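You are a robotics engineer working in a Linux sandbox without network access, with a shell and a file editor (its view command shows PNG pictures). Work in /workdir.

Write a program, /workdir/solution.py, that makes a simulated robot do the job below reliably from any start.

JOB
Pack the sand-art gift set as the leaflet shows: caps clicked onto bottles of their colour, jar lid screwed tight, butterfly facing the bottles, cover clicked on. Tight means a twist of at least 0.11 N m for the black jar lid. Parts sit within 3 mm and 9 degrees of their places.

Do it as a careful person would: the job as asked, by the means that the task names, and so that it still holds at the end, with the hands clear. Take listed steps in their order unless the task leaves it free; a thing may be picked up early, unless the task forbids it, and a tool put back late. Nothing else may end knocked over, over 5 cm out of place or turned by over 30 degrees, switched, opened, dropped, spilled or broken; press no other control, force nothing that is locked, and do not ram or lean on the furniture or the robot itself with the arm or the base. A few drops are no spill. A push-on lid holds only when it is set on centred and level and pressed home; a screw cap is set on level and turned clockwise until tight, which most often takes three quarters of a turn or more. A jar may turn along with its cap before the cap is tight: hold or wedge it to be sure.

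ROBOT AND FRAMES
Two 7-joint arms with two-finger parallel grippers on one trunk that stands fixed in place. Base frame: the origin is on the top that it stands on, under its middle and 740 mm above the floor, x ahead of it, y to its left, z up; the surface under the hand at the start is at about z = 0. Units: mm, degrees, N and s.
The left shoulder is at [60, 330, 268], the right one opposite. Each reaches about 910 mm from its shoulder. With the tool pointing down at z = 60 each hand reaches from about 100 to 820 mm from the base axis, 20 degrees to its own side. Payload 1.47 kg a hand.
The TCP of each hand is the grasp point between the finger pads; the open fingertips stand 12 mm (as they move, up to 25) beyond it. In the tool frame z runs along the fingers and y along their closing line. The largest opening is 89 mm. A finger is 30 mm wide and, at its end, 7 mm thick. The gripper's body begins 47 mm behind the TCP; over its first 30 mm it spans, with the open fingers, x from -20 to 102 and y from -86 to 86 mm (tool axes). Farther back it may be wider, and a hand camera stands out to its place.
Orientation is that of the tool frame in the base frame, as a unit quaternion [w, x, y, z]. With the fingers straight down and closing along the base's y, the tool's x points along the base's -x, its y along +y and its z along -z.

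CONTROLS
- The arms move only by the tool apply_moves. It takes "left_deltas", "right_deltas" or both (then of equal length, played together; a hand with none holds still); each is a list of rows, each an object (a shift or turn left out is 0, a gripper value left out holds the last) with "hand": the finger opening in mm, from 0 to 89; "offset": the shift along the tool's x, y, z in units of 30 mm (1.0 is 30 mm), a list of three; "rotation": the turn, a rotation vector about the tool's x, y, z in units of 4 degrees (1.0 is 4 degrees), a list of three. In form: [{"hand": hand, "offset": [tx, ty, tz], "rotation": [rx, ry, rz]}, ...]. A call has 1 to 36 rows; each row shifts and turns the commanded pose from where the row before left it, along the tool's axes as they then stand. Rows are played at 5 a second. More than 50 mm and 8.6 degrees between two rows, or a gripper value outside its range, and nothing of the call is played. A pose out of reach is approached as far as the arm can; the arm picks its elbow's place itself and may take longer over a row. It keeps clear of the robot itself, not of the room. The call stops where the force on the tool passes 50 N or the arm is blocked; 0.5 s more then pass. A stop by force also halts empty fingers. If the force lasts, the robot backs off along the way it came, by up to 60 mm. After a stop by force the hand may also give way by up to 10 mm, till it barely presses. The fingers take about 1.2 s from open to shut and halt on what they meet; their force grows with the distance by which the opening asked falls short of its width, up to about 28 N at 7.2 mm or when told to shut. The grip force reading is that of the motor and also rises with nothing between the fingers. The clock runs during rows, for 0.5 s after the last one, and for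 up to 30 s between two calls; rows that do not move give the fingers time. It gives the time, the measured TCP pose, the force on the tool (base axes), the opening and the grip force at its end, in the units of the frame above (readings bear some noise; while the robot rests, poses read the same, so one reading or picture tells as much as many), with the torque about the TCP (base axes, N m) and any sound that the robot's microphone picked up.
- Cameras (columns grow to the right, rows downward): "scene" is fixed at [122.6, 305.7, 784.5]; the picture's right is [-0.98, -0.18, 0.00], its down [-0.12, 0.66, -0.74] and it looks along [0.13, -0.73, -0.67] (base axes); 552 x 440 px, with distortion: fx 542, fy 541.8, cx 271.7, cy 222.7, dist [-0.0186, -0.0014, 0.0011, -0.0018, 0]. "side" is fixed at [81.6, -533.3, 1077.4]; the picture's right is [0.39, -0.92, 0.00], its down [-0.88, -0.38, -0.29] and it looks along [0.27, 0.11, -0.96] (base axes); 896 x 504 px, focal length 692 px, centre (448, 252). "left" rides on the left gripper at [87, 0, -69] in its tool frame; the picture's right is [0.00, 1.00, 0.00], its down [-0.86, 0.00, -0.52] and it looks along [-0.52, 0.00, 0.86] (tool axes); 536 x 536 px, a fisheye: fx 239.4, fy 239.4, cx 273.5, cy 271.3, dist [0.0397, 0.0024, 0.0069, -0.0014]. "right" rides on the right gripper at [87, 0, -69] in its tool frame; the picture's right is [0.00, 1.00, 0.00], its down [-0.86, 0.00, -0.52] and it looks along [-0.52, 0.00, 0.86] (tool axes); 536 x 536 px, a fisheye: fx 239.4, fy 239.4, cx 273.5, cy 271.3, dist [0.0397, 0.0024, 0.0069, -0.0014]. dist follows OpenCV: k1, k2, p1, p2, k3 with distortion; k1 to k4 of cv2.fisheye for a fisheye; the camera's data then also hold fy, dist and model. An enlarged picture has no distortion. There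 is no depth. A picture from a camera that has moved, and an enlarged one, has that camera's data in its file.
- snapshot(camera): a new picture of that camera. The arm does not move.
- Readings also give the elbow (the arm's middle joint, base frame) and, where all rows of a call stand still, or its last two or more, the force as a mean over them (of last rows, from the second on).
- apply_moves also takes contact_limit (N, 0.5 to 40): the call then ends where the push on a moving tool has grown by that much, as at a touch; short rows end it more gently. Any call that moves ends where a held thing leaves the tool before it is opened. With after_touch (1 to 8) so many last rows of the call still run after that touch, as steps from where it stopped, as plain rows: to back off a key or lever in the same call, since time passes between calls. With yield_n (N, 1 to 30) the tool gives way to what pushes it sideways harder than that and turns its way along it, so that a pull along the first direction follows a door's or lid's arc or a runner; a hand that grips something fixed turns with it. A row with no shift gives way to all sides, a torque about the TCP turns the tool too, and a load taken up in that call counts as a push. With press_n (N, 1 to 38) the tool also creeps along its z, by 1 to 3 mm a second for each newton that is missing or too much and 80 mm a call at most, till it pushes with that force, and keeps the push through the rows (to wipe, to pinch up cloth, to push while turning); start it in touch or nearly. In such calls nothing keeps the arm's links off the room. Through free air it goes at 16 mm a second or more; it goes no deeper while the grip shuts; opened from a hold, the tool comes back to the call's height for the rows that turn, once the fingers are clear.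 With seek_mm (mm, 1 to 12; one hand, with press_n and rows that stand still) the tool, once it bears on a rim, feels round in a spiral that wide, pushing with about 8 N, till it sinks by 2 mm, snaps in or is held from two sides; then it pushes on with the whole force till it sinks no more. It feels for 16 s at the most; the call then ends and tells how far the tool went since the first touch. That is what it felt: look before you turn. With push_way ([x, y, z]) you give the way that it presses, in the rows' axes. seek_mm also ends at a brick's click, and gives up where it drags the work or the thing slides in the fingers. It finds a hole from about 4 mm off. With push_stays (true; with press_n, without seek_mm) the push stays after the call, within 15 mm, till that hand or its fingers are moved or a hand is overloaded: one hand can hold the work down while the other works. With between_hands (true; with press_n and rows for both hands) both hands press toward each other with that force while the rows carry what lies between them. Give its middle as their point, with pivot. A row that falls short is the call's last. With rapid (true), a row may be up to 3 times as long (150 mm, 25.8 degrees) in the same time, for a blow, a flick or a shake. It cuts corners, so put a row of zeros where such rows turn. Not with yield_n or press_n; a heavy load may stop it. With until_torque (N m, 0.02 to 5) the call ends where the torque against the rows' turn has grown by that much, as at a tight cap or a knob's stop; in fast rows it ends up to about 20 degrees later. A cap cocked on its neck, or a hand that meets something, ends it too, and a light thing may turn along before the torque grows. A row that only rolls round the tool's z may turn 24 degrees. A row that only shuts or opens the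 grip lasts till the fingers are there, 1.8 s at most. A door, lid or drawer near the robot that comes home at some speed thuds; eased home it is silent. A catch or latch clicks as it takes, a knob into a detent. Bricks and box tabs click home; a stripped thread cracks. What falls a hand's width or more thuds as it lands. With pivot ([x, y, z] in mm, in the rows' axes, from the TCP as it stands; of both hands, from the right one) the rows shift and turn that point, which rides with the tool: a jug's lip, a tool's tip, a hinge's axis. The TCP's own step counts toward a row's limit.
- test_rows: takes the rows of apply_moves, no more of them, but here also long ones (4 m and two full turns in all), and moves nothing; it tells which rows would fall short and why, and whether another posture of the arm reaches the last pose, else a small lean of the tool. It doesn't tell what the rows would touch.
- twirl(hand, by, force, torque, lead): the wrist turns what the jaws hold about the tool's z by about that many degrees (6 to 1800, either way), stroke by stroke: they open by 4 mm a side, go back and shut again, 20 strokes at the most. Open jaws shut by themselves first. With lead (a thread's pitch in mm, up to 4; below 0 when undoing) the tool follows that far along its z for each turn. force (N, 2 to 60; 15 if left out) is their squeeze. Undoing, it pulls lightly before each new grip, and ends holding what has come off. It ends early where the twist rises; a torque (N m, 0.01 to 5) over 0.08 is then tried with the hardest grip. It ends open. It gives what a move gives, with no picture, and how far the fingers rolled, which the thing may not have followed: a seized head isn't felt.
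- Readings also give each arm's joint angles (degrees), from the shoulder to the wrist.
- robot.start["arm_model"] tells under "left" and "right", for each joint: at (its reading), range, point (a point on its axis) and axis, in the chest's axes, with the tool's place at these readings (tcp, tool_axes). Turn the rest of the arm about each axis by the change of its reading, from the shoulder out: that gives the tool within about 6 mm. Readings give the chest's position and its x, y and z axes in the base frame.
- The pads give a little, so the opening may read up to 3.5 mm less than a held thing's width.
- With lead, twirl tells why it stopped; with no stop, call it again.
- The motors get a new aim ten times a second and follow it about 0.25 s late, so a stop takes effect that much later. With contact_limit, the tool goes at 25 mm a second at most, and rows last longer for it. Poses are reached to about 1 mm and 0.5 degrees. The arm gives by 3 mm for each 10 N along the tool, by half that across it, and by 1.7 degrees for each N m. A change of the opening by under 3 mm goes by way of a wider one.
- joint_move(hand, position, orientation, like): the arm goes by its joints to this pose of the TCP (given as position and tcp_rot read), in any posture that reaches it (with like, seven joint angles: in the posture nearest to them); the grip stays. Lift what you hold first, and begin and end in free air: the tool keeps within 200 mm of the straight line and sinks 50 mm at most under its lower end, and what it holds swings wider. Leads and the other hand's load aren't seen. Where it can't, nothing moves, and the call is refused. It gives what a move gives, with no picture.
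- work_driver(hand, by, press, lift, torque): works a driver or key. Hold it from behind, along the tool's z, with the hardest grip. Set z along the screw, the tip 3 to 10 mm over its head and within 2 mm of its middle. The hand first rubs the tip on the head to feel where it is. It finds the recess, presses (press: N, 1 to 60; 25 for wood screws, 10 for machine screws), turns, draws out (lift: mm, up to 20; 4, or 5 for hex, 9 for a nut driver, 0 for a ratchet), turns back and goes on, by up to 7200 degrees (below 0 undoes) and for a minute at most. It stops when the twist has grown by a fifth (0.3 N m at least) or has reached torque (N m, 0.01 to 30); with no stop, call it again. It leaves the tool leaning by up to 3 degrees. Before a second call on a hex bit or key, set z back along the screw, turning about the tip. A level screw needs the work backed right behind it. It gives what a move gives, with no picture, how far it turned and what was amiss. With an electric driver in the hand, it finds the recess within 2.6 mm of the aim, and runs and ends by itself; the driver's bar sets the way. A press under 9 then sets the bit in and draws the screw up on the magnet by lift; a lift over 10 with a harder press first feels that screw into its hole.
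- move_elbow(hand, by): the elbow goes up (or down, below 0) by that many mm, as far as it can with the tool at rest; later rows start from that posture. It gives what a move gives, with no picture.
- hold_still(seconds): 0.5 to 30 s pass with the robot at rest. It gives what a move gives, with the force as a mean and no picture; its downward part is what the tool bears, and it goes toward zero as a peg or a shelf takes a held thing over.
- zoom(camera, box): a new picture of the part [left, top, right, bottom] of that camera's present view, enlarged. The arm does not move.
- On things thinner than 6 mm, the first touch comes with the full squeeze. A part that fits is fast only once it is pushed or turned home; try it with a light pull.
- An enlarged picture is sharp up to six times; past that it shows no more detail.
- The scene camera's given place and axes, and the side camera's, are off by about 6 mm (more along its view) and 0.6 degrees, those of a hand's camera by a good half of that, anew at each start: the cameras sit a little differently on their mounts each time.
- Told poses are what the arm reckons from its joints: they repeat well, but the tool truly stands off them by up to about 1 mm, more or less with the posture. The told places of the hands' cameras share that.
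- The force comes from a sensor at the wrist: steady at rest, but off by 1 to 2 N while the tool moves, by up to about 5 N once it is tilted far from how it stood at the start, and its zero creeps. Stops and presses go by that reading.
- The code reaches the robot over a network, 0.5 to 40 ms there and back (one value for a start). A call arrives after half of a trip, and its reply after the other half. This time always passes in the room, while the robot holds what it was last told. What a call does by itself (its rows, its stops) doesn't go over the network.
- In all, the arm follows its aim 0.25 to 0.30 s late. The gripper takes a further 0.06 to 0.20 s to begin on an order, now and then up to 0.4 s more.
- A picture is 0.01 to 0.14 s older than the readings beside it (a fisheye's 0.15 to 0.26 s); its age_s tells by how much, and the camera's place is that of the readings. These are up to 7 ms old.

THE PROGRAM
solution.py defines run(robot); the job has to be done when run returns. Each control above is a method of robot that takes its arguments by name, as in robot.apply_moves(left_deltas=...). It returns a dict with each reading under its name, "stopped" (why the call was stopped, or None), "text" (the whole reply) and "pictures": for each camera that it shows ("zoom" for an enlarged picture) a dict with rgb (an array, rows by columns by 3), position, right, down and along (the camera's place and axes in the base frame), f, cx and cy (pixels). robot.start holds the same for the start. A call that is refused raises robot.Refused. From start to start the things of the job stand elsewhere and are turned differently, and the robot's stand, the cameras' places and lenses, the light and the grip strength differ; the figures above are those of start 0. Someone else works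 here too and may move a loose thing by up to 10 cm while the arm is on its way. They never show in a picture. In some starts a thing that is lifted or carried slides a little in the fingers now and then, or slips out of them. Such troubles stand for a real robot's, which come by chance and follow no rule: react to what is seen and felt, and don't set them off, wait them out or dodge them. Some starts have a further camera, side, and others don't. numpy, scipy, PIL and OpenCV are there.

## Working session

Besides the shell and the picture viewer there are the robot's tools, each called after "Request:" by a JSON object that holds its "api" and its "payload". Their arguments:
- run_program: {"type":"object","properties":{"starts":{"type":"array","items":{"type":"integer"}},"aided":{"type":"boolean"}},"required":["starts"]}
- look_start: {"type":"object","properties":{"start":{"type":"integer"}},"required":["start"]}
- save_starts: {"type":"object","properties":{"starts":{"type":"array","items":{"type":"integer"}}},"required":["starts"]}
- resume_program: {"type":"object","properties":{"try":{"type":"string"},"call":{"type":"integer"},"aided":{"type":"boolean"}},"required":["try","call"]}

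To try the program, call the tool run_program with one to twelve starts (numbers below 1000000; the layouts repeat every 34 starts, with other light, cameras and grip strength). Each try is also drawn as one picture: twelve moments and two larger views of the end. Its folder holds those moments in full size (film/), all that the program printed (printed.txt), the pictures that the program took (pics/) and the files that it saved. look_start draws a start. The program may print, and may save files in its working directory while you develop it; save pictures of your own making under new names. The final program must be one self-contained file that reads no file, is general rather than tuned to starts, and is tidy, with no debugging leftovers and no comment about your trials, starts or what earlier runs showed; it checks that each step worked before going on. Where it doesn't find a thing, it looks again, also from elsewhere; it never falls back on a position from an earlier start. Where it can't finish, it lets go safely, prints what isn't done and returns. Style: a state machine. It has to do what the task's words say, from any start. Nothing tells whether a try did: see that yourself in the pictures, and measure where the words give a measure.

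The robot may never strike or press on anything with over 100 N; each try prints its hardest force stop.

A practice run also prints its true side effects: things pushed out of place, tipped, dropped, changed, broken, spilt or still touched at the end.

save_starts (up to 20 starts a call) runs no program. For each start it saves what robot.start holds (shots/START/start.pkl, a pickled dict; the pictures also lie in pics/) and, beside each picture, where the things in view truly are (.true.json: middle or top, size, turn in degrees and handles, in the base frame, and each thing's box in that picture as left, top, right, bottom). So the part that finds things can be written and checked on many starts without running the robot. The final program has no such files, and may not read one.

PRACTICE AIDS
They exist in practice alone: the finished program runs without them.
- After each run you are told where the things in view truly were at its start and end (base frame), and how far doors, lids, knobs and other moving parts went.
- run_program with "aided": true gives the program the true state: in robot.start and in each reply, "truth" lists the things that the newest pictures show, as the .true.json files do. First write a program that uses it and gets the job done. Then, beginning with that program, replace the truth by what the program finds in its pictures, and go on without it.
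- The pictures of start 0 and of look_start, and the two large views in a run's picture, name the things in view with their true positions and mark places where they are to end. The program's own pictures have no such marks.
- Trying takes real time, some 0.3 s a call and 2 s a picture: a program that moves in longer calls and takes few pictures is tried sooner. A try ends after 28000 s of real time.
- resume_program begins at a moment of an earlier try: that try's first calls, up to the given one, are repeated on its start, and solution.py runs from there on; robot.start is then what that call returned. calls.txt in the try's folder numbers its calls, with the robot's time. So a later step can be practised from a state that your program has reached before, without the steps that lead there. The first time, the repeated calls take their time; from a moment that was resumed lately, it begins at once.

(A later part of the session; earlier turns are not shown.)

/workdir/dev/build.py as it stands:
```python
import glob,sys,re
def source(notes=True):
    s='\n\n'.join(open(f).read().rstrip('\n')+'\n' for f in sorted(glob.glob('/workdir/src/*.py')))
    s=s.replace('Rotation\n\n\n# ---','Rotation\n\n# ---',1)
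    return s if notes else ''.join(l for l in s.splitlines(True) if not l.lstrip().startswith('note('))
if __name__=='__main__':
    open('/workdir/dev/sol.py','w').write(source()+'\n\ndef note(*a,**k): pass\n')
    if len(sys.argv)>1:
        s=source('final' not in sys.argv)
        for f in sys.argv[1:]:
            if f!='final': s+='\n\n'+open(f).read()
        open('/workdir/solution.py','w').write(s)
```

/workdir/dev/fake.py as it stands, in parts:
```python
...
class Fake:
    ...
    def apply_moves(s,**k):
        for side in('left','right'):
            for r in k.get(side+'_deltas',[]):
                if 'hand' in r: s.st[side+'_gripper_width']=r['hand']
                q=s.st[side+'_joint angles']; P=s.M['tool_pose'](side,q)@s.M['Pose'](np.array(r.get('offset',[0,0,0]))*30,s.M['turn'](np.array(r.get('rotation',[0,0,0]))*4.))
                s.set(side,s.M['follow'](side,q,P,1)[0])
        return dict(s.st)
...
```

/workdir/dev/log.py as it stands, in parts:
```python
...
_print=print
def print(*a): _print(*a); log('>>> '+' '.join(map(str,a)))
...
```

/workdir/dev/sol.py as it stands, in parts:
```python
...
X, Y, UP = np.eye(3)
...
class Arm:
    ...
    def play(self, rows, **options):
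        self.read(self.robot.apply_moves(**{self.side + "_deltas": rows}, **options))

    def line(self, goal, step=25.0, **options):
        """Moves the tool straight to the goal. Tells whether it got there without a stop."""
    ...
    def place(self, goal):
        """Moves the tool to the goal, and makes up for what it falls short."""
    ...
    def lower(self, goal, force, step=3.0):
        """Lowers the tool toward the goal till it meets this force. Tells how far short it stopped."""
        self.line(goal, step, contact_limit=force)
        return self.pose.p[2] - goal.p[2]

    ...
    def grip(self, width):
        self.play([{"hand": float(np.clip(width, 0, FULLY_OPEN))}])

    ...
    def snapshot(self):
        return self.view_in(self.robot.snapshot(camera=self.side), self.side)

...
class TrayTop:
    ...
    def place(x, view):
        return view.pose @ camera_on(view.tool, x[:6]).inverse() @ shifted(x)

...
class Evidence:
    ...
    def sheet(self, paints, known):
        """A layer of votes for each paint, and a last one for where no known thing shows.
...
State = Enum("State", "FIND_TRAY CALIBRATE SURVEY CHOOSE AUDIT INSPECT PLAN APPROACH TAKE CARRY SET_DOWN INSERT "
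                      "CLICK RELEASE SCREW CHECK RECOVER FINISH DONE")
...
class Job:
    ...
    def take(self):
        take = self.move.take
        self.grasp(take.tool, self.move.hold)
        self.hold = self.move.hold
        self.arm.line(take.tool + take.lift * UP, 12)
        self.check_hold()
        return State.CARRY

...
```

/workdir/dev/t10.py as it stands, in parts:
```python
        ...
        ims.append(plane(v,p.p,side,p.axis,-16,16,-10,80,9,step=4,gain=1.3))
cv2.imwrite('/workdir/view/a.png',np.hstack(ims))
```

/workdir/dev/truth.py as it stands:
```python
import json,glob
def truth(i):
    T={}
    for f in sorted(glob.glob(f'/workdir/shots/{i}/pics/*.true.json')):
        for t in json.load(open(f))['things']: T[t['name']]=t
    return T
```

View /workdir/runs/043_start1010/film.png

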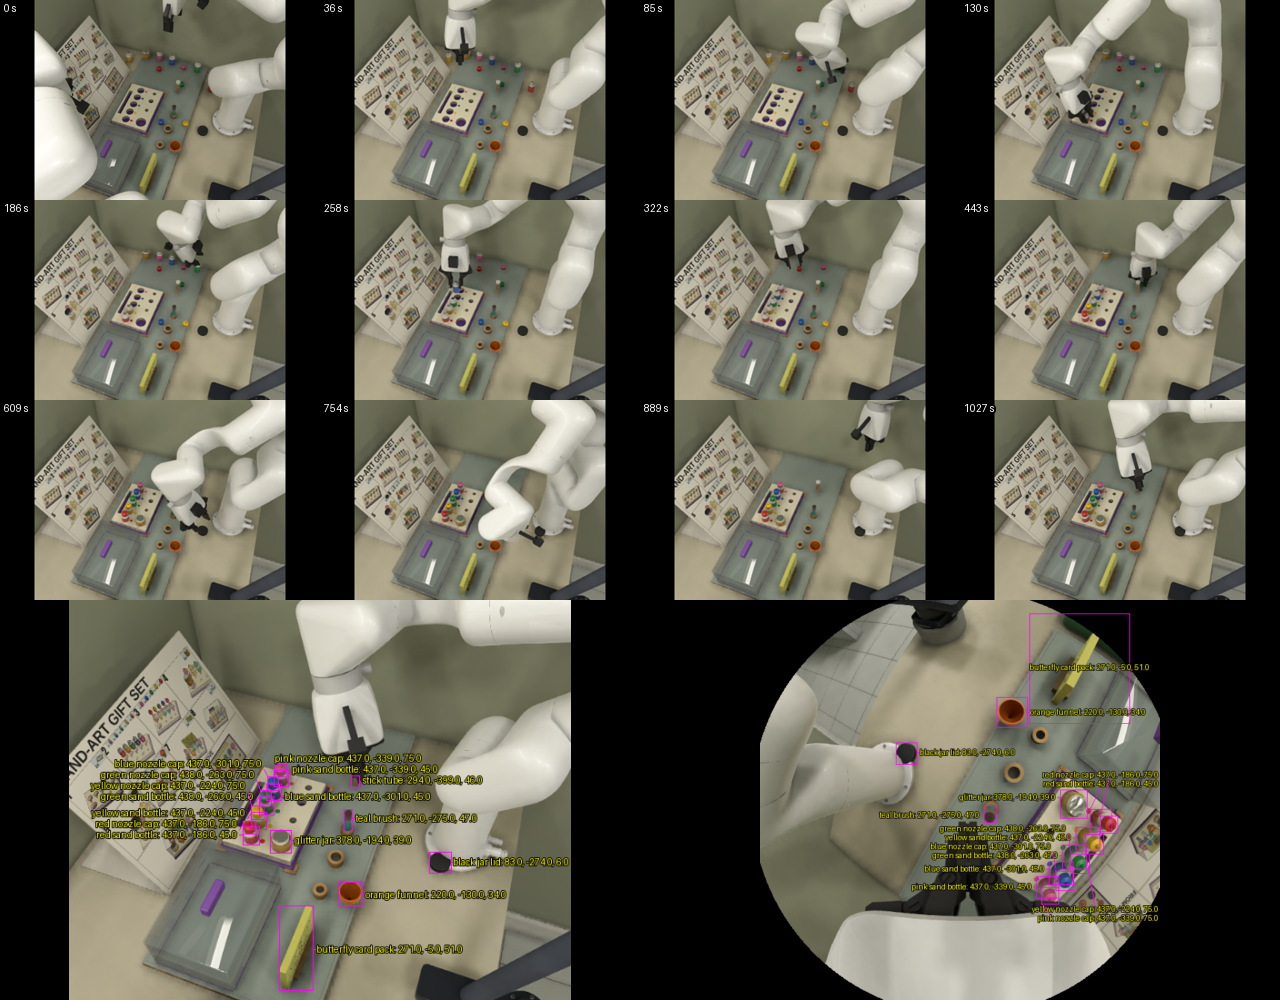

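```bash
cd /workdir; ls runs/043_start1010 runs/043_start1010/film; ls runs/043_start1010/pics | wc -l; grep -n "" runs/043_start1010/calls.txt | sed -n '470,600p' | cut -c1-200; cat dev/pics.py
```

```text
runs/043_start1010:
calls.txt
film
film.png
pics
printed.txt
solution.py

runs/043_start1010/film:
00_0s.png
01_36s.png
02_85s.png
03_130s.png
04_186s.png
05_258s.png
06_322s.png
07_443s.png
08_609s.png
09_754s.png
10_889s.png
11_1027s.png
338
470:470 590.0 s joint_move
471:471 591.8 s joint_move
472:472 592.8 s hold_still
473:473 592.8 s zoom
474:474 594.9 s apply_moves
475:475 595.7 s apply_moves
476:476 596.7 s hold_still
477:477 596.8 s zoom
478:478 598.0 s apply_moves
479:479 598.8 s apply_moves
480:480 599.8 s hold_still
481:481 602.7 s apply_moves
482:482 603.8 s hold_still
483:483 604.9 s apply_moves
484:484 606.3 s apply_moves
485:485 607.3 s hold_still
486:486 607.4 s zoom
487:487 609.0 s joint_move
488:488 610.1 s hold_still
489:489 610.1 s zoom
490:490 613.2 s joint_move
491:491 614.3 s hold_still
492:492 614.3 s zoom
493:493 619.8 s joint_move
494:494 620.8 s hold_still
495:495 620.8 s zoom
496:496 623.1 s joint_move
497:497 624.1 s hold_still
498:498 624.1 s zoom
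499:499 627.4 s apply_moves
500:500 629.0 s joint_move
501:501 630.0 s hold_still
502:502 630.0 s zoom
503:503 630.2 s snapshot
504:504 631.2 s apply_moves
505:505 631.9 s apply_moves
506:506 634.1 s apply_moves
507:507 635.7 s apply_moves
508:508 636.7 s hold_still
509:509 638.3 s apply_moves
510:510 640.5 s apply_moves
511:511 642.1 s apply_moves
512:512 644.6 s joint_move
513:513 645.7 s hold_still
514:514 645.7 s snapshot
515:515 647.9 s joint_move
516:516 648.9 s hold_still
517:517 648.9 s snapshot
518:518 652.1 s joint_move
519:519 653.1 s hold_still
520:520 653.1 s snapshot
521:521 654.9 s joint_move
522:522 655.9 s hold_still
523:523 655.9 s snapshot
524:524 657.8 s joint_move
525:525 658.8 s hold_still
526:526 658.8 s snapshot
527:527 660.3 s joint_move
528:528 661.3 s hold_still
529:529 661.3 s snapshot
530:530 664.5 s joint_move
531:531 667.3 s joint_move
532:532 668.3 s hold_still
533:533 668.4 s snapshot
534:534 679.2 s joint_move
535:535 680.3 s hold_still
536:536 680.3 s zoom
537:537 683.1 s joint_move
538:538 685.6 s joint_move
539:539 686.7 s hold_still
540:540 686.7 s zoom
541:541 695.8 s apply_moves
542:542 696.5 s apply_moves
543:543 698.6 s joint_move
544:544 699.6 s hold_still
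545:545 699.7 s snapshot
546:546 701.9 s joint_move
547:547 702.9 s hold_still
548:548 702.9 s snapshot
549:549 705.1 s joint_move
550:550 706.1 s hold_still
551:551 706.1 s snapshot
552:552 707.6 s joint_move
553:553 708.6 s hold_still
554:554 708.7 s snapshot
555:555 710.2 s joint_move
556:556 711.8 s joint_move
557:557 712.8 s hold_still
558:558 712.9 s snapshot
559:559 715.1 s joint_move
560:560 716.2 s hold_still
561:561 716.2 s snapshot
562:562 719.3 s joint_move
563:563 721.8 s joint_move
564:564 722.8 s hold_still
565:565 722.8 s snapshot
566:566 733.4 s joint_move
567:567 734.9 s joint_move
568:568 736.0 s hold_still
569:569 736.0 s zoom
570:570 740.0 s joint_move
571:571 742.8 s joint_move
572:572 743.8 s hold_still
573:573 743.8 s zoom
574:574 753.9 s apply_moves
575:575 754.7 s apply_moves
576:576 757.3 s joint_move
577:577 759.9 s joint_move
578:578 760.9 s hold_still
579:579 760.9 s snapshot
580:580 762.7 s joint_move
581:581 763.7 s hold_still
582:582 763.7 s snapshot
583:583 765.8 s joint_move
584:584 766.8 s hold_still
585:585 766.9 s snapshot
586:586 768.4 s joint_move
587:587 769.5 s hold_still
588:588 769.5 s snapshot
589:589 770.9 s joint_move
590:590 771.9 s hold_still
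591:591 771.9 s snapshot
592:592 773.6 s joint_move
593:593 774.6 s hold_still
594:594 774.6 s snapshot
595:595 776.1 s joint_move
596:596 777.1 s hold_still
597:597 777.1 s snapshot
598:598 788.6 s joint_move
599:599 789.6 s hold_still
600:600 789.6 s zoom
from lib import *
# usage: pics.py run size cols idx...
D=load3(sys.argv[1]); size=int(sys.argv[2]); ims=[]
for a in sys.argv[4:]:
    idx=[int(a)] if a.lstrip('-').isdigit() else [i for i,s in enumerate(D['shots']) if s['tag'].startswith(a)]
    for i in idx: s=D['shots'][i]; ims.append(label(bgr(s['v']),f"{i} n{s['n']} {s['tag']}",size))
save(ims,int(sys.argv[3])); print(D['white'])
```

```bash
cd /workdir && cat > dev/sheet.py <<'E'
import sys,glob,cv2,numpy as np,os
# sheet.py run size cols from to
run,size,cols,a,b=sys.argv[1],*map(int,sys.argv[2:6])
fs=sorted(glob.glob(f'/workdir/runs/{run}/pics/*.png'))
ims=[]
for f in fs:
    n=int(os.path.basename(f).split('_')[0])
    if a<=n<=b:
        im=cv2.resize(cv2.imread(f),(size,size),interpolation=cv2.INTER_AREA)
        cv2.putText(im,os.path.basename(f)[:-4],(4,14),0,0.5,(0,0,255),1); ims.append(im)
while len(ims)%cols: ims.append(np.zeros_like(ims[0]))
cv2.imwrite('/workdir/view/a.png',np.vstack([np.hstack(ims[i:i+cols]) for i in range(0,len(ims),cols)]))
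E
ls runs/043_start1010/pics | grep png | tr '\n' ' ' | cut -c1-3000
```

```text
000_left.png 000_right.png 000_scene.png 000_side.png 007_zoom.png 012_zoom.png 017_zoom.png 020_zoom.png 024_zoom.png 027_zoom.png 031_zoom.png 036_right.png 039_right.png 043_right.png 046_right.png 051_right.png 055_right.png 060_right.png 065_zoom.png 069_zoom.png 073_zoom.png 076_zoom.png 082_zoom.png 083_right.png 095_zoom.png 100_zoom.png 110_zoom.png 115_zoom.png 119_zoom.png 126_zoom.png 127_right.png 141_zoom.png 145_zoom.png 155_zoom.png 159_zoom.png 163_zoom.png 169_zoom.png 170_right.png 181_zoom.png 185_zoom.png 195_zoom.png 199_zoom.png 203_zoom.png 207_zoom.png 208_right.png 221_zoom.png 225_zoom.png 235_zoom.png 238_zoom.png 242_zoom.png 247_zoom.png 248_right.png 259_zoom.png 263_zoom.png 272_zoom.png 276_zoom.png 281_zoom.png 287_zoom.png 288_right.png 300_zoom.png 304_zoom.png 316_zoom.png 320_zoom.png 324_zoom.png 330_zoom.png 331_right.png 342_zoom.png 347_zoom.png 358_zoom.png 361_zoom.png 366_zoom.png 370_zoom.png 373_zoom.png 378_zoom.png 379_right.png 391_zoom.png 395_zoom.png 407_zoom.png 411_zoom.png 414_zoom.png 417_zoom.png 420_zoom.png 425_zoom.png 426_right.png 438_zoom.png 442_zoom.png 453_zoom.png 458_zoom.png 462_zoom.png 466_zoom.png 467_right.png 477_zoom.png 482_zoom.png 493_zoom.png 497_zoom.png 501_zoom.png 507_zoom.png 518_zoom.png 522_zoom.png 531_zoom.png 535_zoom.png 538_zoom.png 541_zoom.png 544_zoom.png 548_zoom.png 549_right.png 561_right.png 564_right.png 567_right.png 570_right.png 573_right.png 576_right.png 580_right.png 584_zoom.png 588_zoom.png 593_right.png 596_right.png 599_right.png 602_right.png 606_right.png 610_right.png 614_right.png 618_zoom.png 622_zoom.png 629_right.png 632_right.png 635_right.png 638_right.png 641_right.png 644_right.png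 647_right.png 650_zoom.png 656_zoom.png 662_right.png 665_right.png 669_right.png 672_right.png 675_right.png 678_right.png 681_right.png 686_zoom.png 691_zoom.png 699_right.png 702_right.png 705_right.png 708_right.png 713_right.png 716_right.png 721_right.png 725_zoom.png 729_zoom.png 734_right.png 737_right.png 741_right.png 744_right.png 747_right.png 750_right.png 753_right.png 757_zoom.png 761_zoom.png 767_right.png 770_right.png 774_right.png 777_right.png 781_right.png 784_right.png 787_right.png 791_zoom.png 795_zoom.png 
```

```bash
cd /workdir && python3 dev/sheet.py 043_start1010 400 4 530 590; head -5 runs/043_start1010/calls.txt; ls runs/043_start1010/pics | grep -E "^5[345]"; cat runs/043_start1010/pics/549_right.json
```

```text
1 2.3 s joint_move
2 4.4 s joint_move
3 6.4 s apply_moves
4 8.0 s joint_move
5 9.0 s hold_still
531_zoom.json
531_zoom.png
535_zoom.json
535_zoom.png
538_zoom.json
538_zoom.png
541_zoom.json
541_zoom.png
544_zoom.json
544_zoom.png
548_zoom.json
548_zoom.png
549_right.json
549_right.png
{"position": [229.0, -181.8, 86.6], "right": [0.6486, -0.7612, 0.0038], "down": [-0.3716, -0.3123, 0.8743], "along": [-0.6643, -0.5685, -0.4854], "f": 239.4, "cx": 273.5, "cy": 271.3, "fy": 239.4, "dist": [0.0397, 0.0024, 0.0069, -0.0014], "model": "fisheye", "age_s": 0.244}
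```

View /workdir/view/a.png

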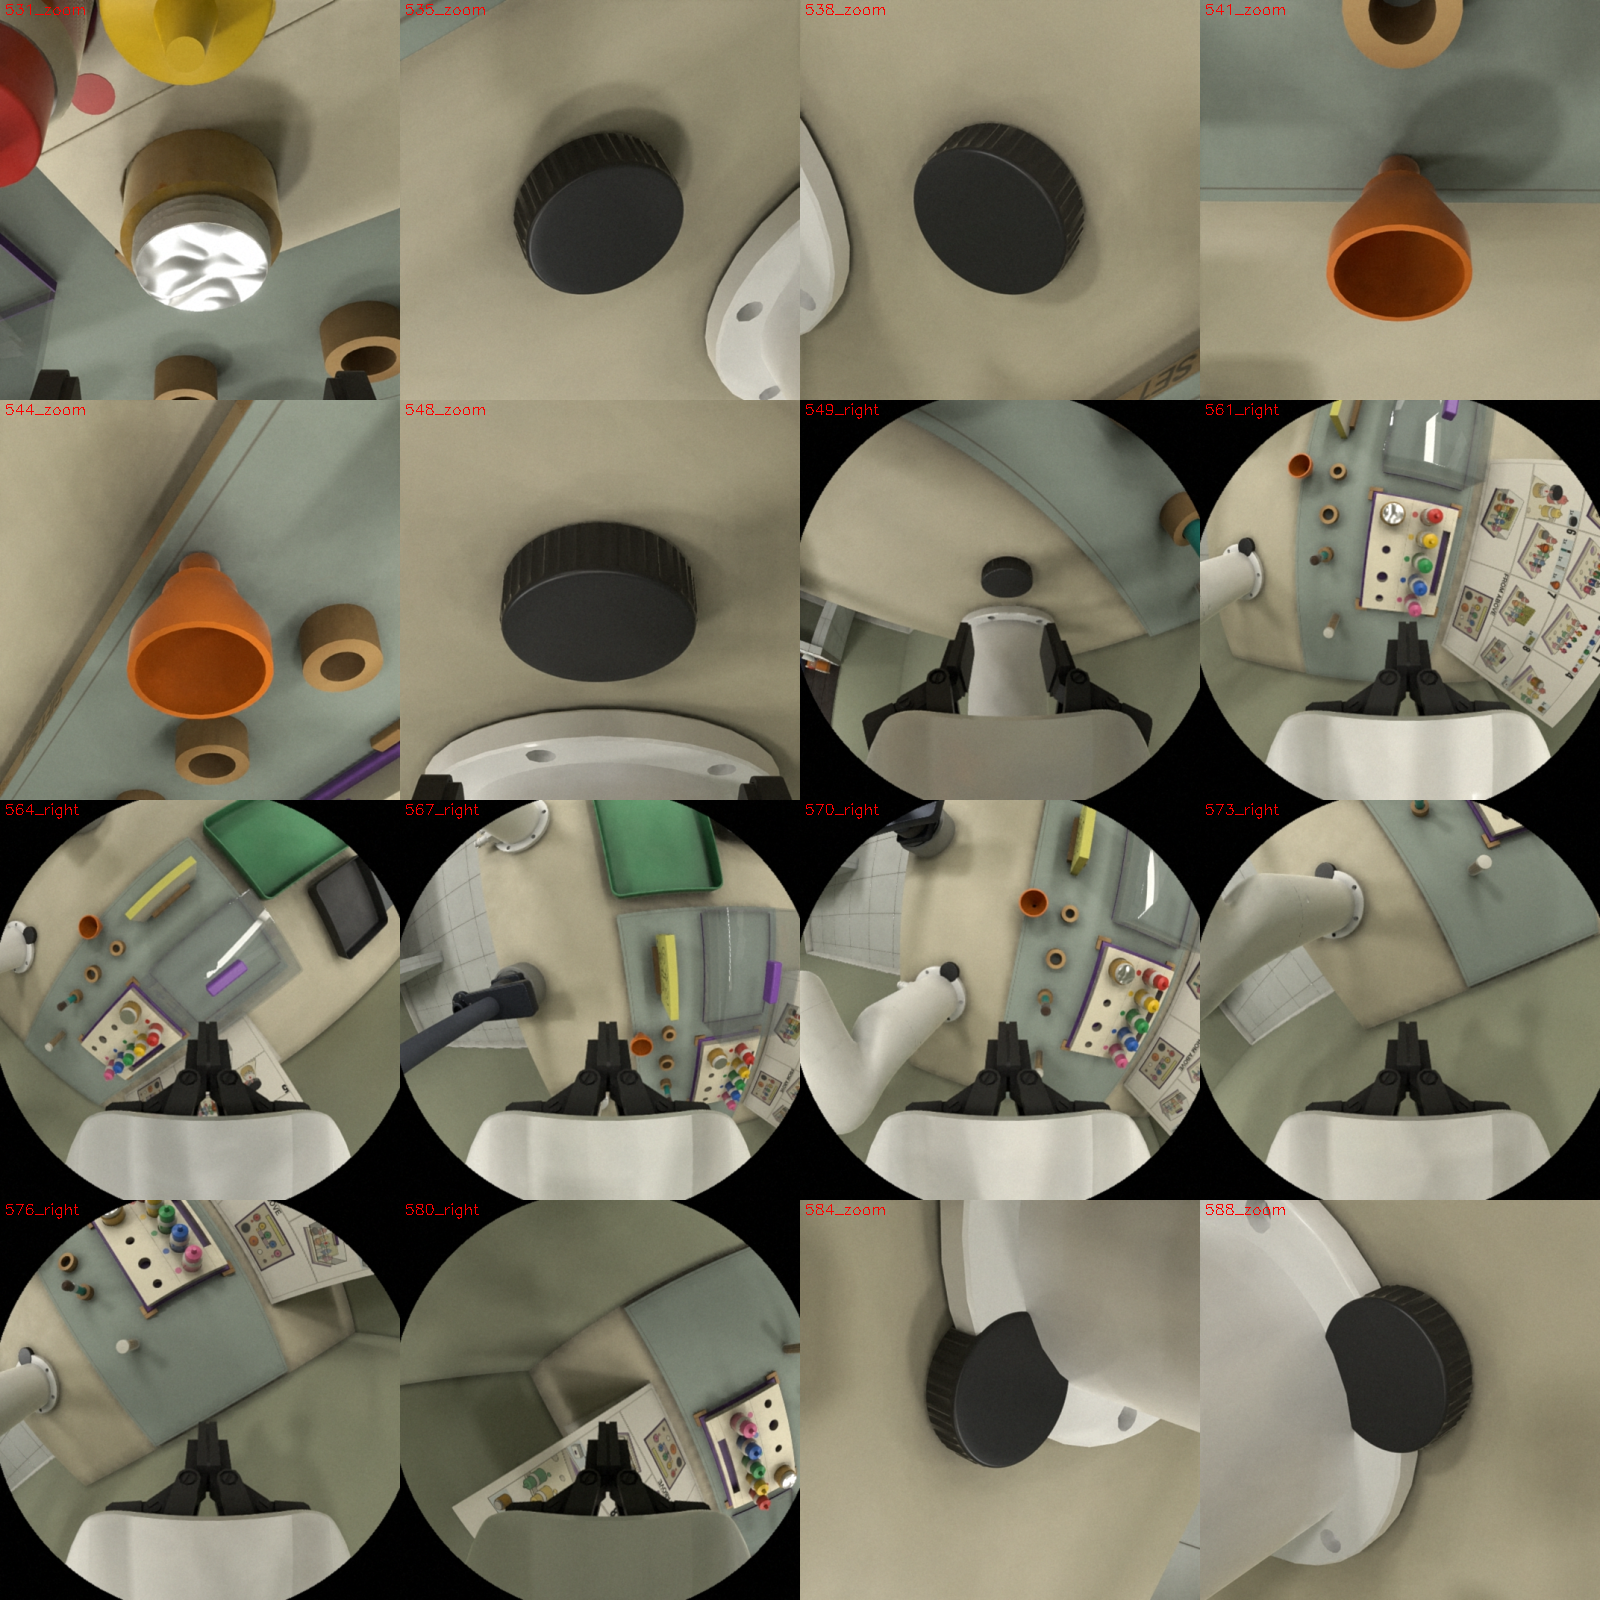

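```bash
cd /workdir && grep -n -E "blue cap" runs/042_start320/log.txt | cut -c1-260 | head -40; cat dev/log.py | head -120
```

```text
14:    blue cap [-227.  -61.   12.] err[-0.4  0.2 -0.7] tilt 0/0
97:  gone shares={'pink bottle': 0.0, 'blue cap': 0.77, 'jar': 0.78, 'lid': 0.0}
133:  gone shares={'red cap': 0.9, 'green cap': 0.9, 'blue cap': 0.0, 'pink cap': 0.0, 'jar': 0.83, 'lid': 0.95, 'brush': 0.82}
181:  gone shares={'green cap': 0.8, 'blue cap': 0.9, 'jar': 0.95, 'funnel': 0.86, 'brush': 0.9, 'card': 0.72}
208:  gone shares={'blue cap': 0.9, 'jar': 0.93, 'funnel': 0.91, 'brush': 0.83}
225:[394 p81 t481 cpu61] INSPECT blue cap
228:[403 p83 t494 cpu62] PLAN blue cap
230:[403 p83 t494 cpu69] APPROACH blue cap
233:[413 p85 t514 cpu72] TAKE blue cap
234:>>> TAKE, blue cap: the fingers met something on their way down
235:[416 p85 t517 cpu72] RECOVER blue cap
236:[417 p85 t517 cpu72] SURVEY blue cap
237:    blue cap [-227.  -61.   12.] err[-0.9  0.1 -0.7] tilt 0/0
246:[442 p92 t544 cpu84] CHOOSE blue cap
247:[442 p92 t544 cpu84] INSPECT blue cap
250:[451 p94 t570 cpu86] PLAN blue cap
252:[451 p94 t570 cpu92] APPROACH blue cap
254:>>> APPROACH, blue cap: no longer there
255:[459 p95 t590 cpu95] RECOVER blue cap
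256:[460 p95 t591 cpu95] SURVEY blue cap
257:    blue cap [-260.    1.   12.] err[-0.1  0.1 -0.7] tilt 0/0
266:[487 p102 t624 cpu108] CHOOSE blue cap
267:[487 p102 t624 cpu108] INSPECT blue cap
270:[494 p104 t643 cpu109] PLAN blue cap
272:[494 p104 t643 cpu112] APPROACH blue cap
275:[500 p106 t652 cpu112] TAKE blue cap
277:[507 p106 t660 cpu112] CARRY blue cap
279:[511 p107 t665 cpu113] INSERT blue cap
284:[520 p108 t675 cpu113] CLICK blue cap
286:[522 p108 t678 cpu113] RELEASE blue cap
287:[524 p108 t680 cpu113] CHECK blue cap
290:[526 p109 t681 cpu113] CHOOSE blue cap
453:  gone shares={'red bottle': 0.09, 'yellow bottle': -0.06, 'green bottle': -0.07, 'blue bottle': 0.28, 'pink bottle': 0.67, 'red cap': 0.88, 'yellow cap': 0.81, 'green cap': 0.9, 'blue cap': 0.89, 'pink cap': 0.89, 'jar': 0.43, 'lid': 0.38, 'funnel': 0.83,
import pickle, time, traceback
np.set_printoptions(precision=2,suppress=True,linewidth=200)
SHOTS=[]; LOG=open('log.txt','w'); SPY=None; T0=time.process_time()
def key(n):
    w=n.split(); return w[0]+' '+w[-1] if w[-1] in('bottle','cap') else 'card' if 'card' in n else w[-1]
class Spy:
    def __init__(s,robot): s.robot=robot; s.truth={}; s.n=0; s.pics=0; s.state=''; s.note(robot.start)
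    def note(s,r):
        for t in r.get('truth') or []: s.truth[key(t['name'])]=dict(t,at=s.n)
        if 'right_position' in r: s.last=r
    def __getattr__(s,n):
        a=getattr(s.robot,n)
        if n in('start','Refused'): return a
        def f(**k):
            s.n+=1
            try: r=a(**k)
            except s.robot.Refused as e: s.n-=REFUSED_UNCOUNTED; log(f'    !! {n} refused: {e}'); raise
            s.note(r)
            if r.get('heard'): log(f'    !! heard {r["heard"]} in {n}')
            if r.get('stopped') and 'changed by as much' not in r['stopped']: log(f'    !! {n} stopped: {r["stopped"][:260]}')
            if n in('zoom','snapshot'):
                c=k['camera']; s.pics+=1; pic=dict(list(r['pictures'].values())[0]); pic['rgb']=cv2.imencode('.png',pic['rgb'])[1]
                SHOTS.append(dict(tag=s.state,n=s.n,pic=pic,p=s.last[c+'_position'],width=s.last[c+'_gripper_width'],truth=r.get('truth')))
            return r
        return f
def log(s): LOG.write(s+'\n'); LOG.flush()
def fmt(v):
    if isinstance(v,(float,np.floating)): return f'{v:.2f}'
    if isinstance(v,Move): return f"c{v.cost:.0f} h{v.hold.cost:.0f} w{v.hold.width:.0f} p{angle_between(v.hold.pose.axis,-UP):.0f} t{angle_between(v.take.tool.axis,-UP):.0f}/{angle_between(v.put.tool.axis,-UP):.0f} r{v.take.cost:.0f}/{v.put.cost:.0f} lift{v.take.lift:.0f}/{v.put.lift:.0f} open{v.take.opening:.0f} {'seat' if v.seats else 'stage%.0f'%v.put.part.tilt+str((v.put.part.p-JOB.world.room.tray.p).round())}"
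    return str(v)
def versus(part,pose):
    t=SPY.truth.get(part.name)
    if not t: return ''
    c=pose.at(part.shape.middle if part.shape is not COVER else (0,0,51.5))
    return f" err{(c-t['centre']).round(1)} tilt {pose.tilt:.0f}/{t['tilt']}"+('' if SPY.n-t['at']<2 else ' (old)')
def note(tag,part,pose,**k):
    if tag=='state':
        checkpoint(); SPY.state=k['state']+' '+(part.name if part else ''); log(f"[{SPY.n} p{SPY.pics} t{SPY.last['time_s']:.0f} cpu{time.process_time()-T0:.0f}] {SPY.state}"); return
    if tag=='survey':
        for p in k['parts']:
            if not p.packed: log(f'    {p.name} '+(f'{(p.middle-JOB.world.room.tray.p).round()}'+versus(p,p.pose) if p.pose else 'NOT FOUND'))
        return
    s=f'  {tag}'+(f' {part.name}' if part and not SPY.state.endswith(part.name) else '')
    if pose: s+=versus(part,pose) or f' {pose.p.round(1)} tilt {pose.tilt:.0f}' if part else f' {pose.p} {turn_of(pose.R)}'
    log(s+' '+' '.join(f'{a}={fmt(v)}' for a,v in k.items()))
_print=print
def print(*a): _print(*a); log('>>> '+' '.join(map(str,a)))
import io
REFUSED_UNCOUNTED=1; RESUME=None; PROBE=None; CK={}
SINGLES='BOTTLE CAP JAR LID FUNNEL TUBE BRUSH CARD COVER'.split()
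class Out(pickle.Pickler):
    def persistent_id(s,o):
        if o is SPY: return 'SPY'
        if isinstance(o,View): return 'view'
        if isinstance(o,State): return 'state '+o.name
        if isinstance(o,type) and globals().get(o.__name__) is o and o.__module__==Job.__module__: return o.__name__
        if isinstance(o,(Turned,Slab)): return next(n for n in SINGLES if globals()[n] is o)
class In(pickle.Unpickler):
    def persistent_load(s,n): return s.view if n=='view' else State[n[6:]] if n.startswith('state ') else globals()[n]
def checkpoint():
    b=io.BytesIO(); Out(b).dump(JOB); CK[SPY.n]=b.getvalue()
def restored(run,n):
    import glob
    D=pickle.load(open(glob.glob(f'/workdir/runs/{run}*')[0]+'/saved.pkl','rb')); u=In(io.BytesIO(D['ck'][n])); u.view=D['lens']=View(*D['lens']); SPY.n=n
    global LENS; LENS=None
    return u.load()
def run(robot):
    global SPY,JOB
    SPY=Spy(robot); JOB=restored(*RESUME) if RESUME else Job(SPY)
    lens=JOB.arm.first_view; cam=camera_on(lens.tool,np.zeros(6)).R
    lens=(dict(rgb=lens.rgb.astype(np.uint8),right=cam[:,0],down=cam[:,1],along=cam[:,2],f=lens.focal[0],fy=lens.focal[1],cx=lens.centre[0],cy=lens.centre[1],dist=lens.bend,model='fisheye'),lens.tool.p,89,np.zeros(6))
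    try: PROBE(JOB) if PROBE else JOB.run()
    except Exception: log(traceback.format_exc()); raise
    finally:
        w=JOB.world
        pickle.dump(dict(shots=SHOTS,ck=CK,lens=lens,e=JOB.arm.mount_error,tray=(w.room.tray.p,w.room.tray.R),white=JOB.scout.white,poses={p.name:(p.pose.p,p.pose.R,p.packed) for p in JOB.parts if p.pose}),open('saved.pkl','wb'))
```

```bash
cd /workdir && cat > solution.py <<'E'
import numpy as np
def show(tag, r):
    print(tag, r.get("right_position"), r.get("right_tcp_rot"), r.get("right_gripper_width"), r.get("right_contact_force"), r.get("right_joint angles"), r.get("stopped"), r.get("heard"))
    for t in r.get("truth", []) or []:
        if "lid" in str(t): print("   ", t)
def run(robot):
    show("start", robot.start)
    show("snap", robot.snapshot(camera="right"))
    for w in (46, 42, 38, 34, 0):
        r = robot.apply_moves(right_deltas=[{"hand": w}])
        show("grip %d" % w, r)
        show("snap", robot.snapshot(camera="right"))
E
```

```text
(no output)
```

Request:
{"api": "resume_program", "payload": {"try": "043_start1010", "call": 506, "aided": true}}

```text
start 1010: the program ran to its end; ended at 641 s after 11 calls; force stops 0; side effects: none; picture: runs/044_start1010/film.png
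truly, at the start (base frame, mm): red sand bottle middle [164.0, -468.0, 27.0], turned 123.0 degrees; yellow sand bottle middle [569.0, -515.0, 27.0], turned 152.0 degrees; green sand bottle middle [248.0, -549.0, 39.0], turned 164.0 degrees; blue sand bottle middle [370.0, -555.0, 39.0], turned -138.0 degrees; pink sand bottle middle [431.0, -559.0, 39.0], turned 86.0 degrees; glitter jar middle [497.0, -555.0, 33.0], turned -56.0 degrees; orange funnel middle [220.0, -130.0, 34.0], turned 111.0 degrees; stick tube middle [294.0, -399.0, 46.0], turned 68.0 degrees; teal brush middle [271.0, -275.0, 47.0], turned -90.0 degrees; butterfly card pack middle [271.0, -5.0, 51.0], turned -90.0 degrees; red nozzle cap middle [411.0, -497.0, 25.0], turned 43.0 degrees; yellow nozzle cap middle [215.0, -252.0, 25.0], turned -177.0 degrees; green nozzle cap middle [288.0, -442.0, 25.0], turned -81.0 degrees; blue nozzle cap middle [307.0, -229.0, 25.0], turned 108.0 degrees; pink nozzle cap middle [310.0, -543.0, 25.0], turned -85.0 degrees; black jar lid middle [146.0, -253.0, 6.0], turned -103.0 degrees
truly, at the end (base frame, mm): red sand bottle middle [437.0, -186.0, 45.0], turned 131.0 degrees; yellow sand bottle middle [437.0, -224.0, 45.0], turned -2.0 degrees; green sand bottle middle [438.0, -263.0, 45.0], turned 173.0 degrees; blue sand bottle middle [437.0, -301.0, 45.0], turned 90.0 degrees; pink sand bottle middle [437.0, -339.0, 45.0], turned -55.0 degrees; glitter jar middle [378.0, -194.0, 39.0], turned -155.0 degrees; orange funnel middle [220.0, -130.0, 34.0], turned 111.0 degrees; stick tube middle [294.0, -399.0, 46.0], turned 68.0 degrees; teal brush middle [271.0, -275.0, 47.0], turned -90.0 degrees; butterfly card pack middle [271.0, -5.0, 51.0],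 turned -90.0 degrees; red nozzle cap middle [437.0, -186.0, 75.0], turned 167.0 degrees; yellow nozzle cap middle [437.0, -224.0, 75.0], turned -90.0 degrees; green nozzle cap middle [438.0, -263.0, 75.0], turned 54.0 degrees; blue nozzle cap middle [437.0, -301.0, 75.0], turned -166.0 degrees; pink nozzle cap middle [437.0, -339.0, 75.0], turned -69.0 degrees; black jar lid middle [83.0, -274.0, 6.0], turned -97.0 degrees
op_z': [0.0, 12.0]}
snap None None None None None None None
    {'name': 'black jar lid', 'centre': [83.0, -274.0, 6.0], 'size': [40.0, 40.0, 12.0], 'yaw': -97.0, 'tilt': 0, 'foot_top_z': [0.0, 12.0]}
grip 46 [145.7, -254.1, 30.3] [0.091, 0.907, 0.334, -0.241] 45.5 [-0.9, 0.1, -0.7] [18.6, -19.3, 26.8, 173.4, 11.1, 54.8, -7.4] None None
    {'name': 'black jar lid', 'centre': [83.0, -274.0, 6.0], 'size': [40.0, 40.0, 12.0], 'yaw': -97.0, 'tilt': 0, 'foot_top_z': [0.0, 12.0]}
snap None None None None None None None
    {'name': 'black jar lid', 'centre': [83.0, -274.0, 6.0], 'size': [40.0, 40.0, 12.0], 'yaw': -97.0, 'tilt': 0, 'foot_top_z': [0.0, 12.0]}
grip 42 [145.7, -254.1, 30.2] [0.091, 0.907, 0.334, -0.241] 41.6 [-1.0, 0.1, -0.5] [18.6, -19.3, 26.8, 173.4, 11.1, 54.8, -7.4] None None
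    {'name': 'black jar lid', 'centre': [83.0, -274.0, 6.0], 'size': [40.0, 40.0, 12.0], 'yaw': -97.0, 'tilt': 0, 'foot_top_z': [0.0, 12.0]}
snap None None None None None None None
    {'name': 'black jar lid', 'centre': [83.0, -274.0, 6.0], 'size': [40.0, 40.0, 12.0], 'yaw': -97.0, 'tilt': 0, 'foot_top_z': [0.0, 12.0]}
grip 38 [145.7, -254.1, 30.2] [0.091, 0.907, 0.334, -0.241] 37.6 [-0.9, 0.1, -0.6] [18.6, -19.2, 26.8, 173.4, 11.1, 54.8, -7.4] None None
    {'name': 'black jar lid', 'centre': [83.0, -274.0, 6.0], 'size': [40.0, 40.0, 12.0], 'yaw': -97.0, 'tilt': 0, 'foot_top_z': [0.0, 12.0]}
snap None None None None None None None
    {'name': 'black jar lid', 'centre': [83.0, -274.0, 6.0], 'size': [40.0, 40.0, 12.0], 'yaw': -97.0, 'tilt': 0, 'foot_top_z': [0.0, 12.0]}
grip 34 [145.7, -254.1, 30.2] [0.091, 0.907, 0.334, -0.241] 33.7 [-1.0, 0.0, -0.6] [18.6, -19.2, 26.8, 173.4, 11.1, 54.7, -7.4] None None
    {'name': 'black jar lid', 'centre': [83.0, -274.0, 6.0], 'size': [40.0, 40.0, 12.0], 'yaw': -97.0, 'tilt': 0, 'foot_top_z': [0.0, 12.0]}
snap None None None None None None None
    {'name': 'black jar lid', 'centre': [83.0, -274.0, 6.0], 'size': [40.0, 40.0, 12.0], 'yaw': -97.0, 'tilt': 0, 'foot_top_z': [0.0, 12.0]}
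grip 0 [145.7, -254.1, 30.1] [0.091, 0.907, 0.334, -0.241] 0.0 [-1.0, -0.1, -0.6] [18.6, -19.2, 26.8, 173.4, 11.1, 54.7, -7.4] None None
    {'name': 'black jar lid', 'centre': [83.0, -274.0, 6.0], 'size': [40.0, 40.0, 12.0], 'yaw': -97.0, 'tilt': 0, 'foot_top_z': [0.0, 12.0]}
snap None None None None None None None
    {'name': 'black jar lid', 'centre': [83.0, -274.0, 6.0], 'size': [40.0, 40.0, 12.0], 'yaw': -97.0, 'tilt': 0, 'foot_top_z': [0.0, 12.0]}
```

```bash
cd /workdir && cp dev/final_v1.py solution.py && sed -n '225,236p;247,256p' runs/042_start320/log.txt | cut -c1-420; sed -n '408,418p' runs/042_start320/calls.txt; cat dev/ck.py; cat dev/p3.py
```

```text
[394 p81 t481 cpu61] INSPECT blue cap
  inspect err[-0.1  0.4 -0.2] tilt 0/0 edges=0.97 paint=0.91
  settled err[-0.1  0.3 -0.5] tilt 0/0 
[403 p83 t494 cpu62] PLAN blue cap
  plan move=c630 h143 w6 p10 t10/10 r455/7 lift40/40 open12 stage0[ -60. -195.   12.] doubtful=None
[403 p83 t494 cpu69] APPROACH blue cap
  refit err[-0.2 -0.2 -0.5] tilt 0/0 edges=0.98 paint=0.80 shift=[-0.14 -0.46 -0.01]
  gone shares={'jar': 0.61, 'funnel': 0.68, 'brush': 0.57}
[413 p85 t514 cpu72] TAKE blue cap
>>> TAKE, blue cap: the fingers met something on their way down
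[416 p85 t517 cpu72] RECOVER blue cap
[417 p85 t517 cpu72] SURVEY blue cap
[442 p92 t544 cpu84] INSPECT blue cap
  inspect err[ 0.2  0.3 -0.3] tilt 0/0 edges=0.95 paint=0.91
  settled err[ 0.2  0.2 -0.5] tilt 0/0 
[451 p94 t570 cpu86] PLAN blue cap
  plan move=c654 h151 w6 p10 t10/10 r474/7 lift40/40 open16 stage0[ -60. -195.   12.] doubtful=None
[451 p94 t570 cpu92] APPROACH blue cap
  refit err[ 34.  -62.   -0.5] tilt 0/0 edges=0.09 paint=-0.91 shift=[-0.19 -0.21  0.  ]
>>> APPROACH, blue cap: no longer there
[459 p95 t590 cpu95] RECOVER blue cap
[460 p95 t591 cpu95] SURVEY blue cap
408 510.5 s joint_move
409 512.1 s joint_move
410 513.2 s joint_move
411 514.2 s hold_still
412 514.2 s zoom
413 514.3 s snapshot
414 515.2 s apply_moves
415 516.0 s apply_moves
416 516.7 s apply_moves
417 517.4 s apply_moves
418 518.5 s apply_moves
"""load a Job checkpoint offline"""
from lib import *
import io,sol,time
class In(pickle.Unpickler):
    def persistent_load(s,n):
        if n=='SPY': return s.robot
        return s.view if n=='view' else State[n[6:]] if n.startswith('state ') else getattr(sol,n)
_D={}
def saved(run):
    if run not in _D: _D[run]=pickle.load(open(glob.glob(f'/workdir/runs/{run}*')[0]+'/saved.pkl','rb'))
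    return _D[run]
def job(run,n,robot=None):
    D=saved(run); u=In(io.BytesIO(D['ck'][n])); u.view=View(*D['lens']); u.robot=robot
    return u.load()
from lib import *
import time,sol,glob,os
from truth import truth
from fake import Fake
def key(n):
    w=n.split(); return w[0]+' '+w[-1] if w[-1] in('bottle','cap') else 'card' if 'card' in n else w[-1]
KNOWN=pickle.load(open('/workdir/dev/tilted.pkl','rb')) if os.path.exists('/workdir/dev/tilted.pkl') else {}
def true_pose(t,shape,tray,rng):
    c=np.array(t['centre'],float)
    if t['tilt']<3: return Pose([c[0],c[1],12.2 if c[2]-shape.height/2>6 else 0])
    away=0 if c[0]>tray.p[0] else 180
    if t['tilt']==90: yaw=min((t['yaw']+90,t['yaw']-90),key=lambda y:abs((y-away+180)%360-180))
    elif t['tilt']<40: yaw=away
    else: yaw=away+rng.uniform(-60,60)
    return resting(shape,c*[1,1,0],spin(2,yaw)@spin(1,t['tilt']))
def make(i,rng):
    T=truth(i); c=np.array(T['butterfly card pack']['centre']); tray=Pose([c[0]+145,c[1]-257.5,0]); room=Room(tray)
    parts=gift_set(); rb=Fake(i,vars(sol)); rb.set('left',np.array([-45,-10,0,110,0,80,-135.])); rb.start=dict(rb.st)
    L,R=Arm(rb,'left'),Arm(rb,'right')
    for n,t in T.items():
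        for p in parts:
            if p.name==key(n): p.move_to(Pose(*KNOWN[i,p.name]) if (i,p.name) in KNOWN else true_pose(t,p.shape,tray,rng))
    parts[-1].move_to(tray@Pose((5,246,12.2),spin(2,90*(i in(0,8,12,30)))))
    return World(room,parts,R,L),rb
def desc(m):
    return f"c{m.cost:.0f} h{m.hold.cost:.0f} w{m.hold.width:.0f} p{angle_between(m.hold.pose.axis,-UP):.0f} t{angle_between(m.take.tool.axis,-UP):.0f}/{angle_between(m.put.tool.axis,-UP):.0f} r{m.take.cost:.0f}/{m.put.cost:.0f}"
def put_arm(W,rb,q,width=None):
    rb.set('right',q)
    if width is not None: rb.st['right_gripper_width']=width
    W.arm.read(rb.st); W.arm.aim=W.arm.pose
STAT=[]
def go(W,rb,what,q,carried=None,hold=None):
    t=time.time(); sp=W.space(carried,hold)
    try: r=sp.route(W.arm.q,q,W.room.tray.at((-80,20,260)))
    except Trouble: print('   NO ROUTE',what,W.arm.q.round(),q.round()); put_arm(W,rb,q); return
    W.arm.trail=[W.arm.q,*r]; P=np.vstack([W.arm.q,*r]); L=joint_distance(P[1:],P[:-1]).sum(); t=time.time()-t
    Q=np.vstack([np.linspace(a,b,40) for a,b in zip(P,P[1:])]); far=np.minimum(np.abs(Q-P[0]).max(1),np.abs(Q-P[-1]).max(1))>30
    g=sp.gaps(Q[far])[1].min() if far.any() else 45
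    if t>4 or L>330 or g<25 or Q[:,5].min()<15: print(f'   route {what}: t{t:.1f} len{L:.0f} hops{len(r)} berth{g:.0f} q6min{Q[:,5].min():.0f}')
    put_arm(W,rb,q)
if __name__=='__main__':
  for i in map(int,sys.argv[1:]):
    rng=np.random.default_rng(i); W,rb=make(i,rng); t00=time.time(); W.unknown=[]
    W.look_from=lambda target,eyes,costs: go(W,rb,'look '+p.name,W.viewpoint(target,eyes,costs))
    W.arm.zoom=lambda *a: namedtuple('V','pose')(camera_on(W.arm.pose,np.zeros(6)))
    put_arm(W,rb,READY*1.+[0,0,0,-20,0,0,0],0)
    for p in W.parts:
        for k in range(5):
            if not p.pose: print(i,p.name,'unknown'); break
            try: W.close_views(p,2)
            except Trouble as e: print(i,p.name,e)
            t0=time.time(); rel=(p.middle-W.room.tray.p).round(); m=W.plan(p)
            if not m: print(i,p.name,rel,round(p.pose.tilt),'FAIL',round(time.time()-t0,1)); break
            if m.cost>130 or not m.seats or p.pose.tilt>3 or time.time()-t0>10: print(i,p.name,rel,round(p.pose.tilt),'direct' if m.seats else f'stage {m.put.part.tilt:.0f} {(m.put.part.p-W.room.tray.p).round()[:2]}',desc(m),f'o{m.take.opening-m.hold.width:.0f}',round(time.time()-t0,1),m.take.posture.round() if m.take.cost>80 else '',m.put.posture.round() if m.put.cost>80 else '')
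            put_arm(W,rb,W.arm.q,m.take.opening); go(W,rb,'approach '+p.name,m.take.posture)
            put_arm(W,rb,W.arm.q,m.hold.width); go(W,rb,'carry '+p.name,m.put.posture,p,m.hold); put_arm(W,rb,W.arm.q,m.put.opening)
            if m.seats: break
            p.staged=True; p.move_to(m.put.part if m.put.part.tilt>45 else Pose([*m.put.part.p[:2],W.room.floor(m.put.part.p)]))
        p.move_to(W.seat(p)); p.packed=True
    print(i,'time',round(time.time()-t00),flush=True)
```

```bash
cd /workdir && cat > dev/probe_cap.py <<'E'
def PROBE(job):
    while job.state is not State.CHOOSE:
        job.state=getattr(job,job.state.name.lower())()
    job.part=next(p for p in job.parts if p.name=='blue cap'); job.state=State.INSPECT
    while job.state is not State.TAKE:
        job.state=getattr(job,job.state.name.lower())()
    arm=job.arm; play=arm.play
    def loud(rows,**o):
        play(rows,**o); _print(len(rows),o,SPY.last['time_s'],arm.pose.p,arm.q,arm.force,'|',arm.stopped,'|',arm.text[:500].replace('\n',' / '))
    arm.play=loud
    tool=job.move.take.tool; _print('goal',tool.p,job.move.take.posture,arm.q,arm.force)
    arm.place(tool+36*UP)
    for k in range(4):
        short=arm.lower(tool,7,step=5); _print('short',short)
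        if short<2.5: break
    arm.grip(0); arm.line(tool+40*UP,12)
E
python3 dev/build.py dev/log.py dev/probe_cap.py
```

```text
(no output)
```

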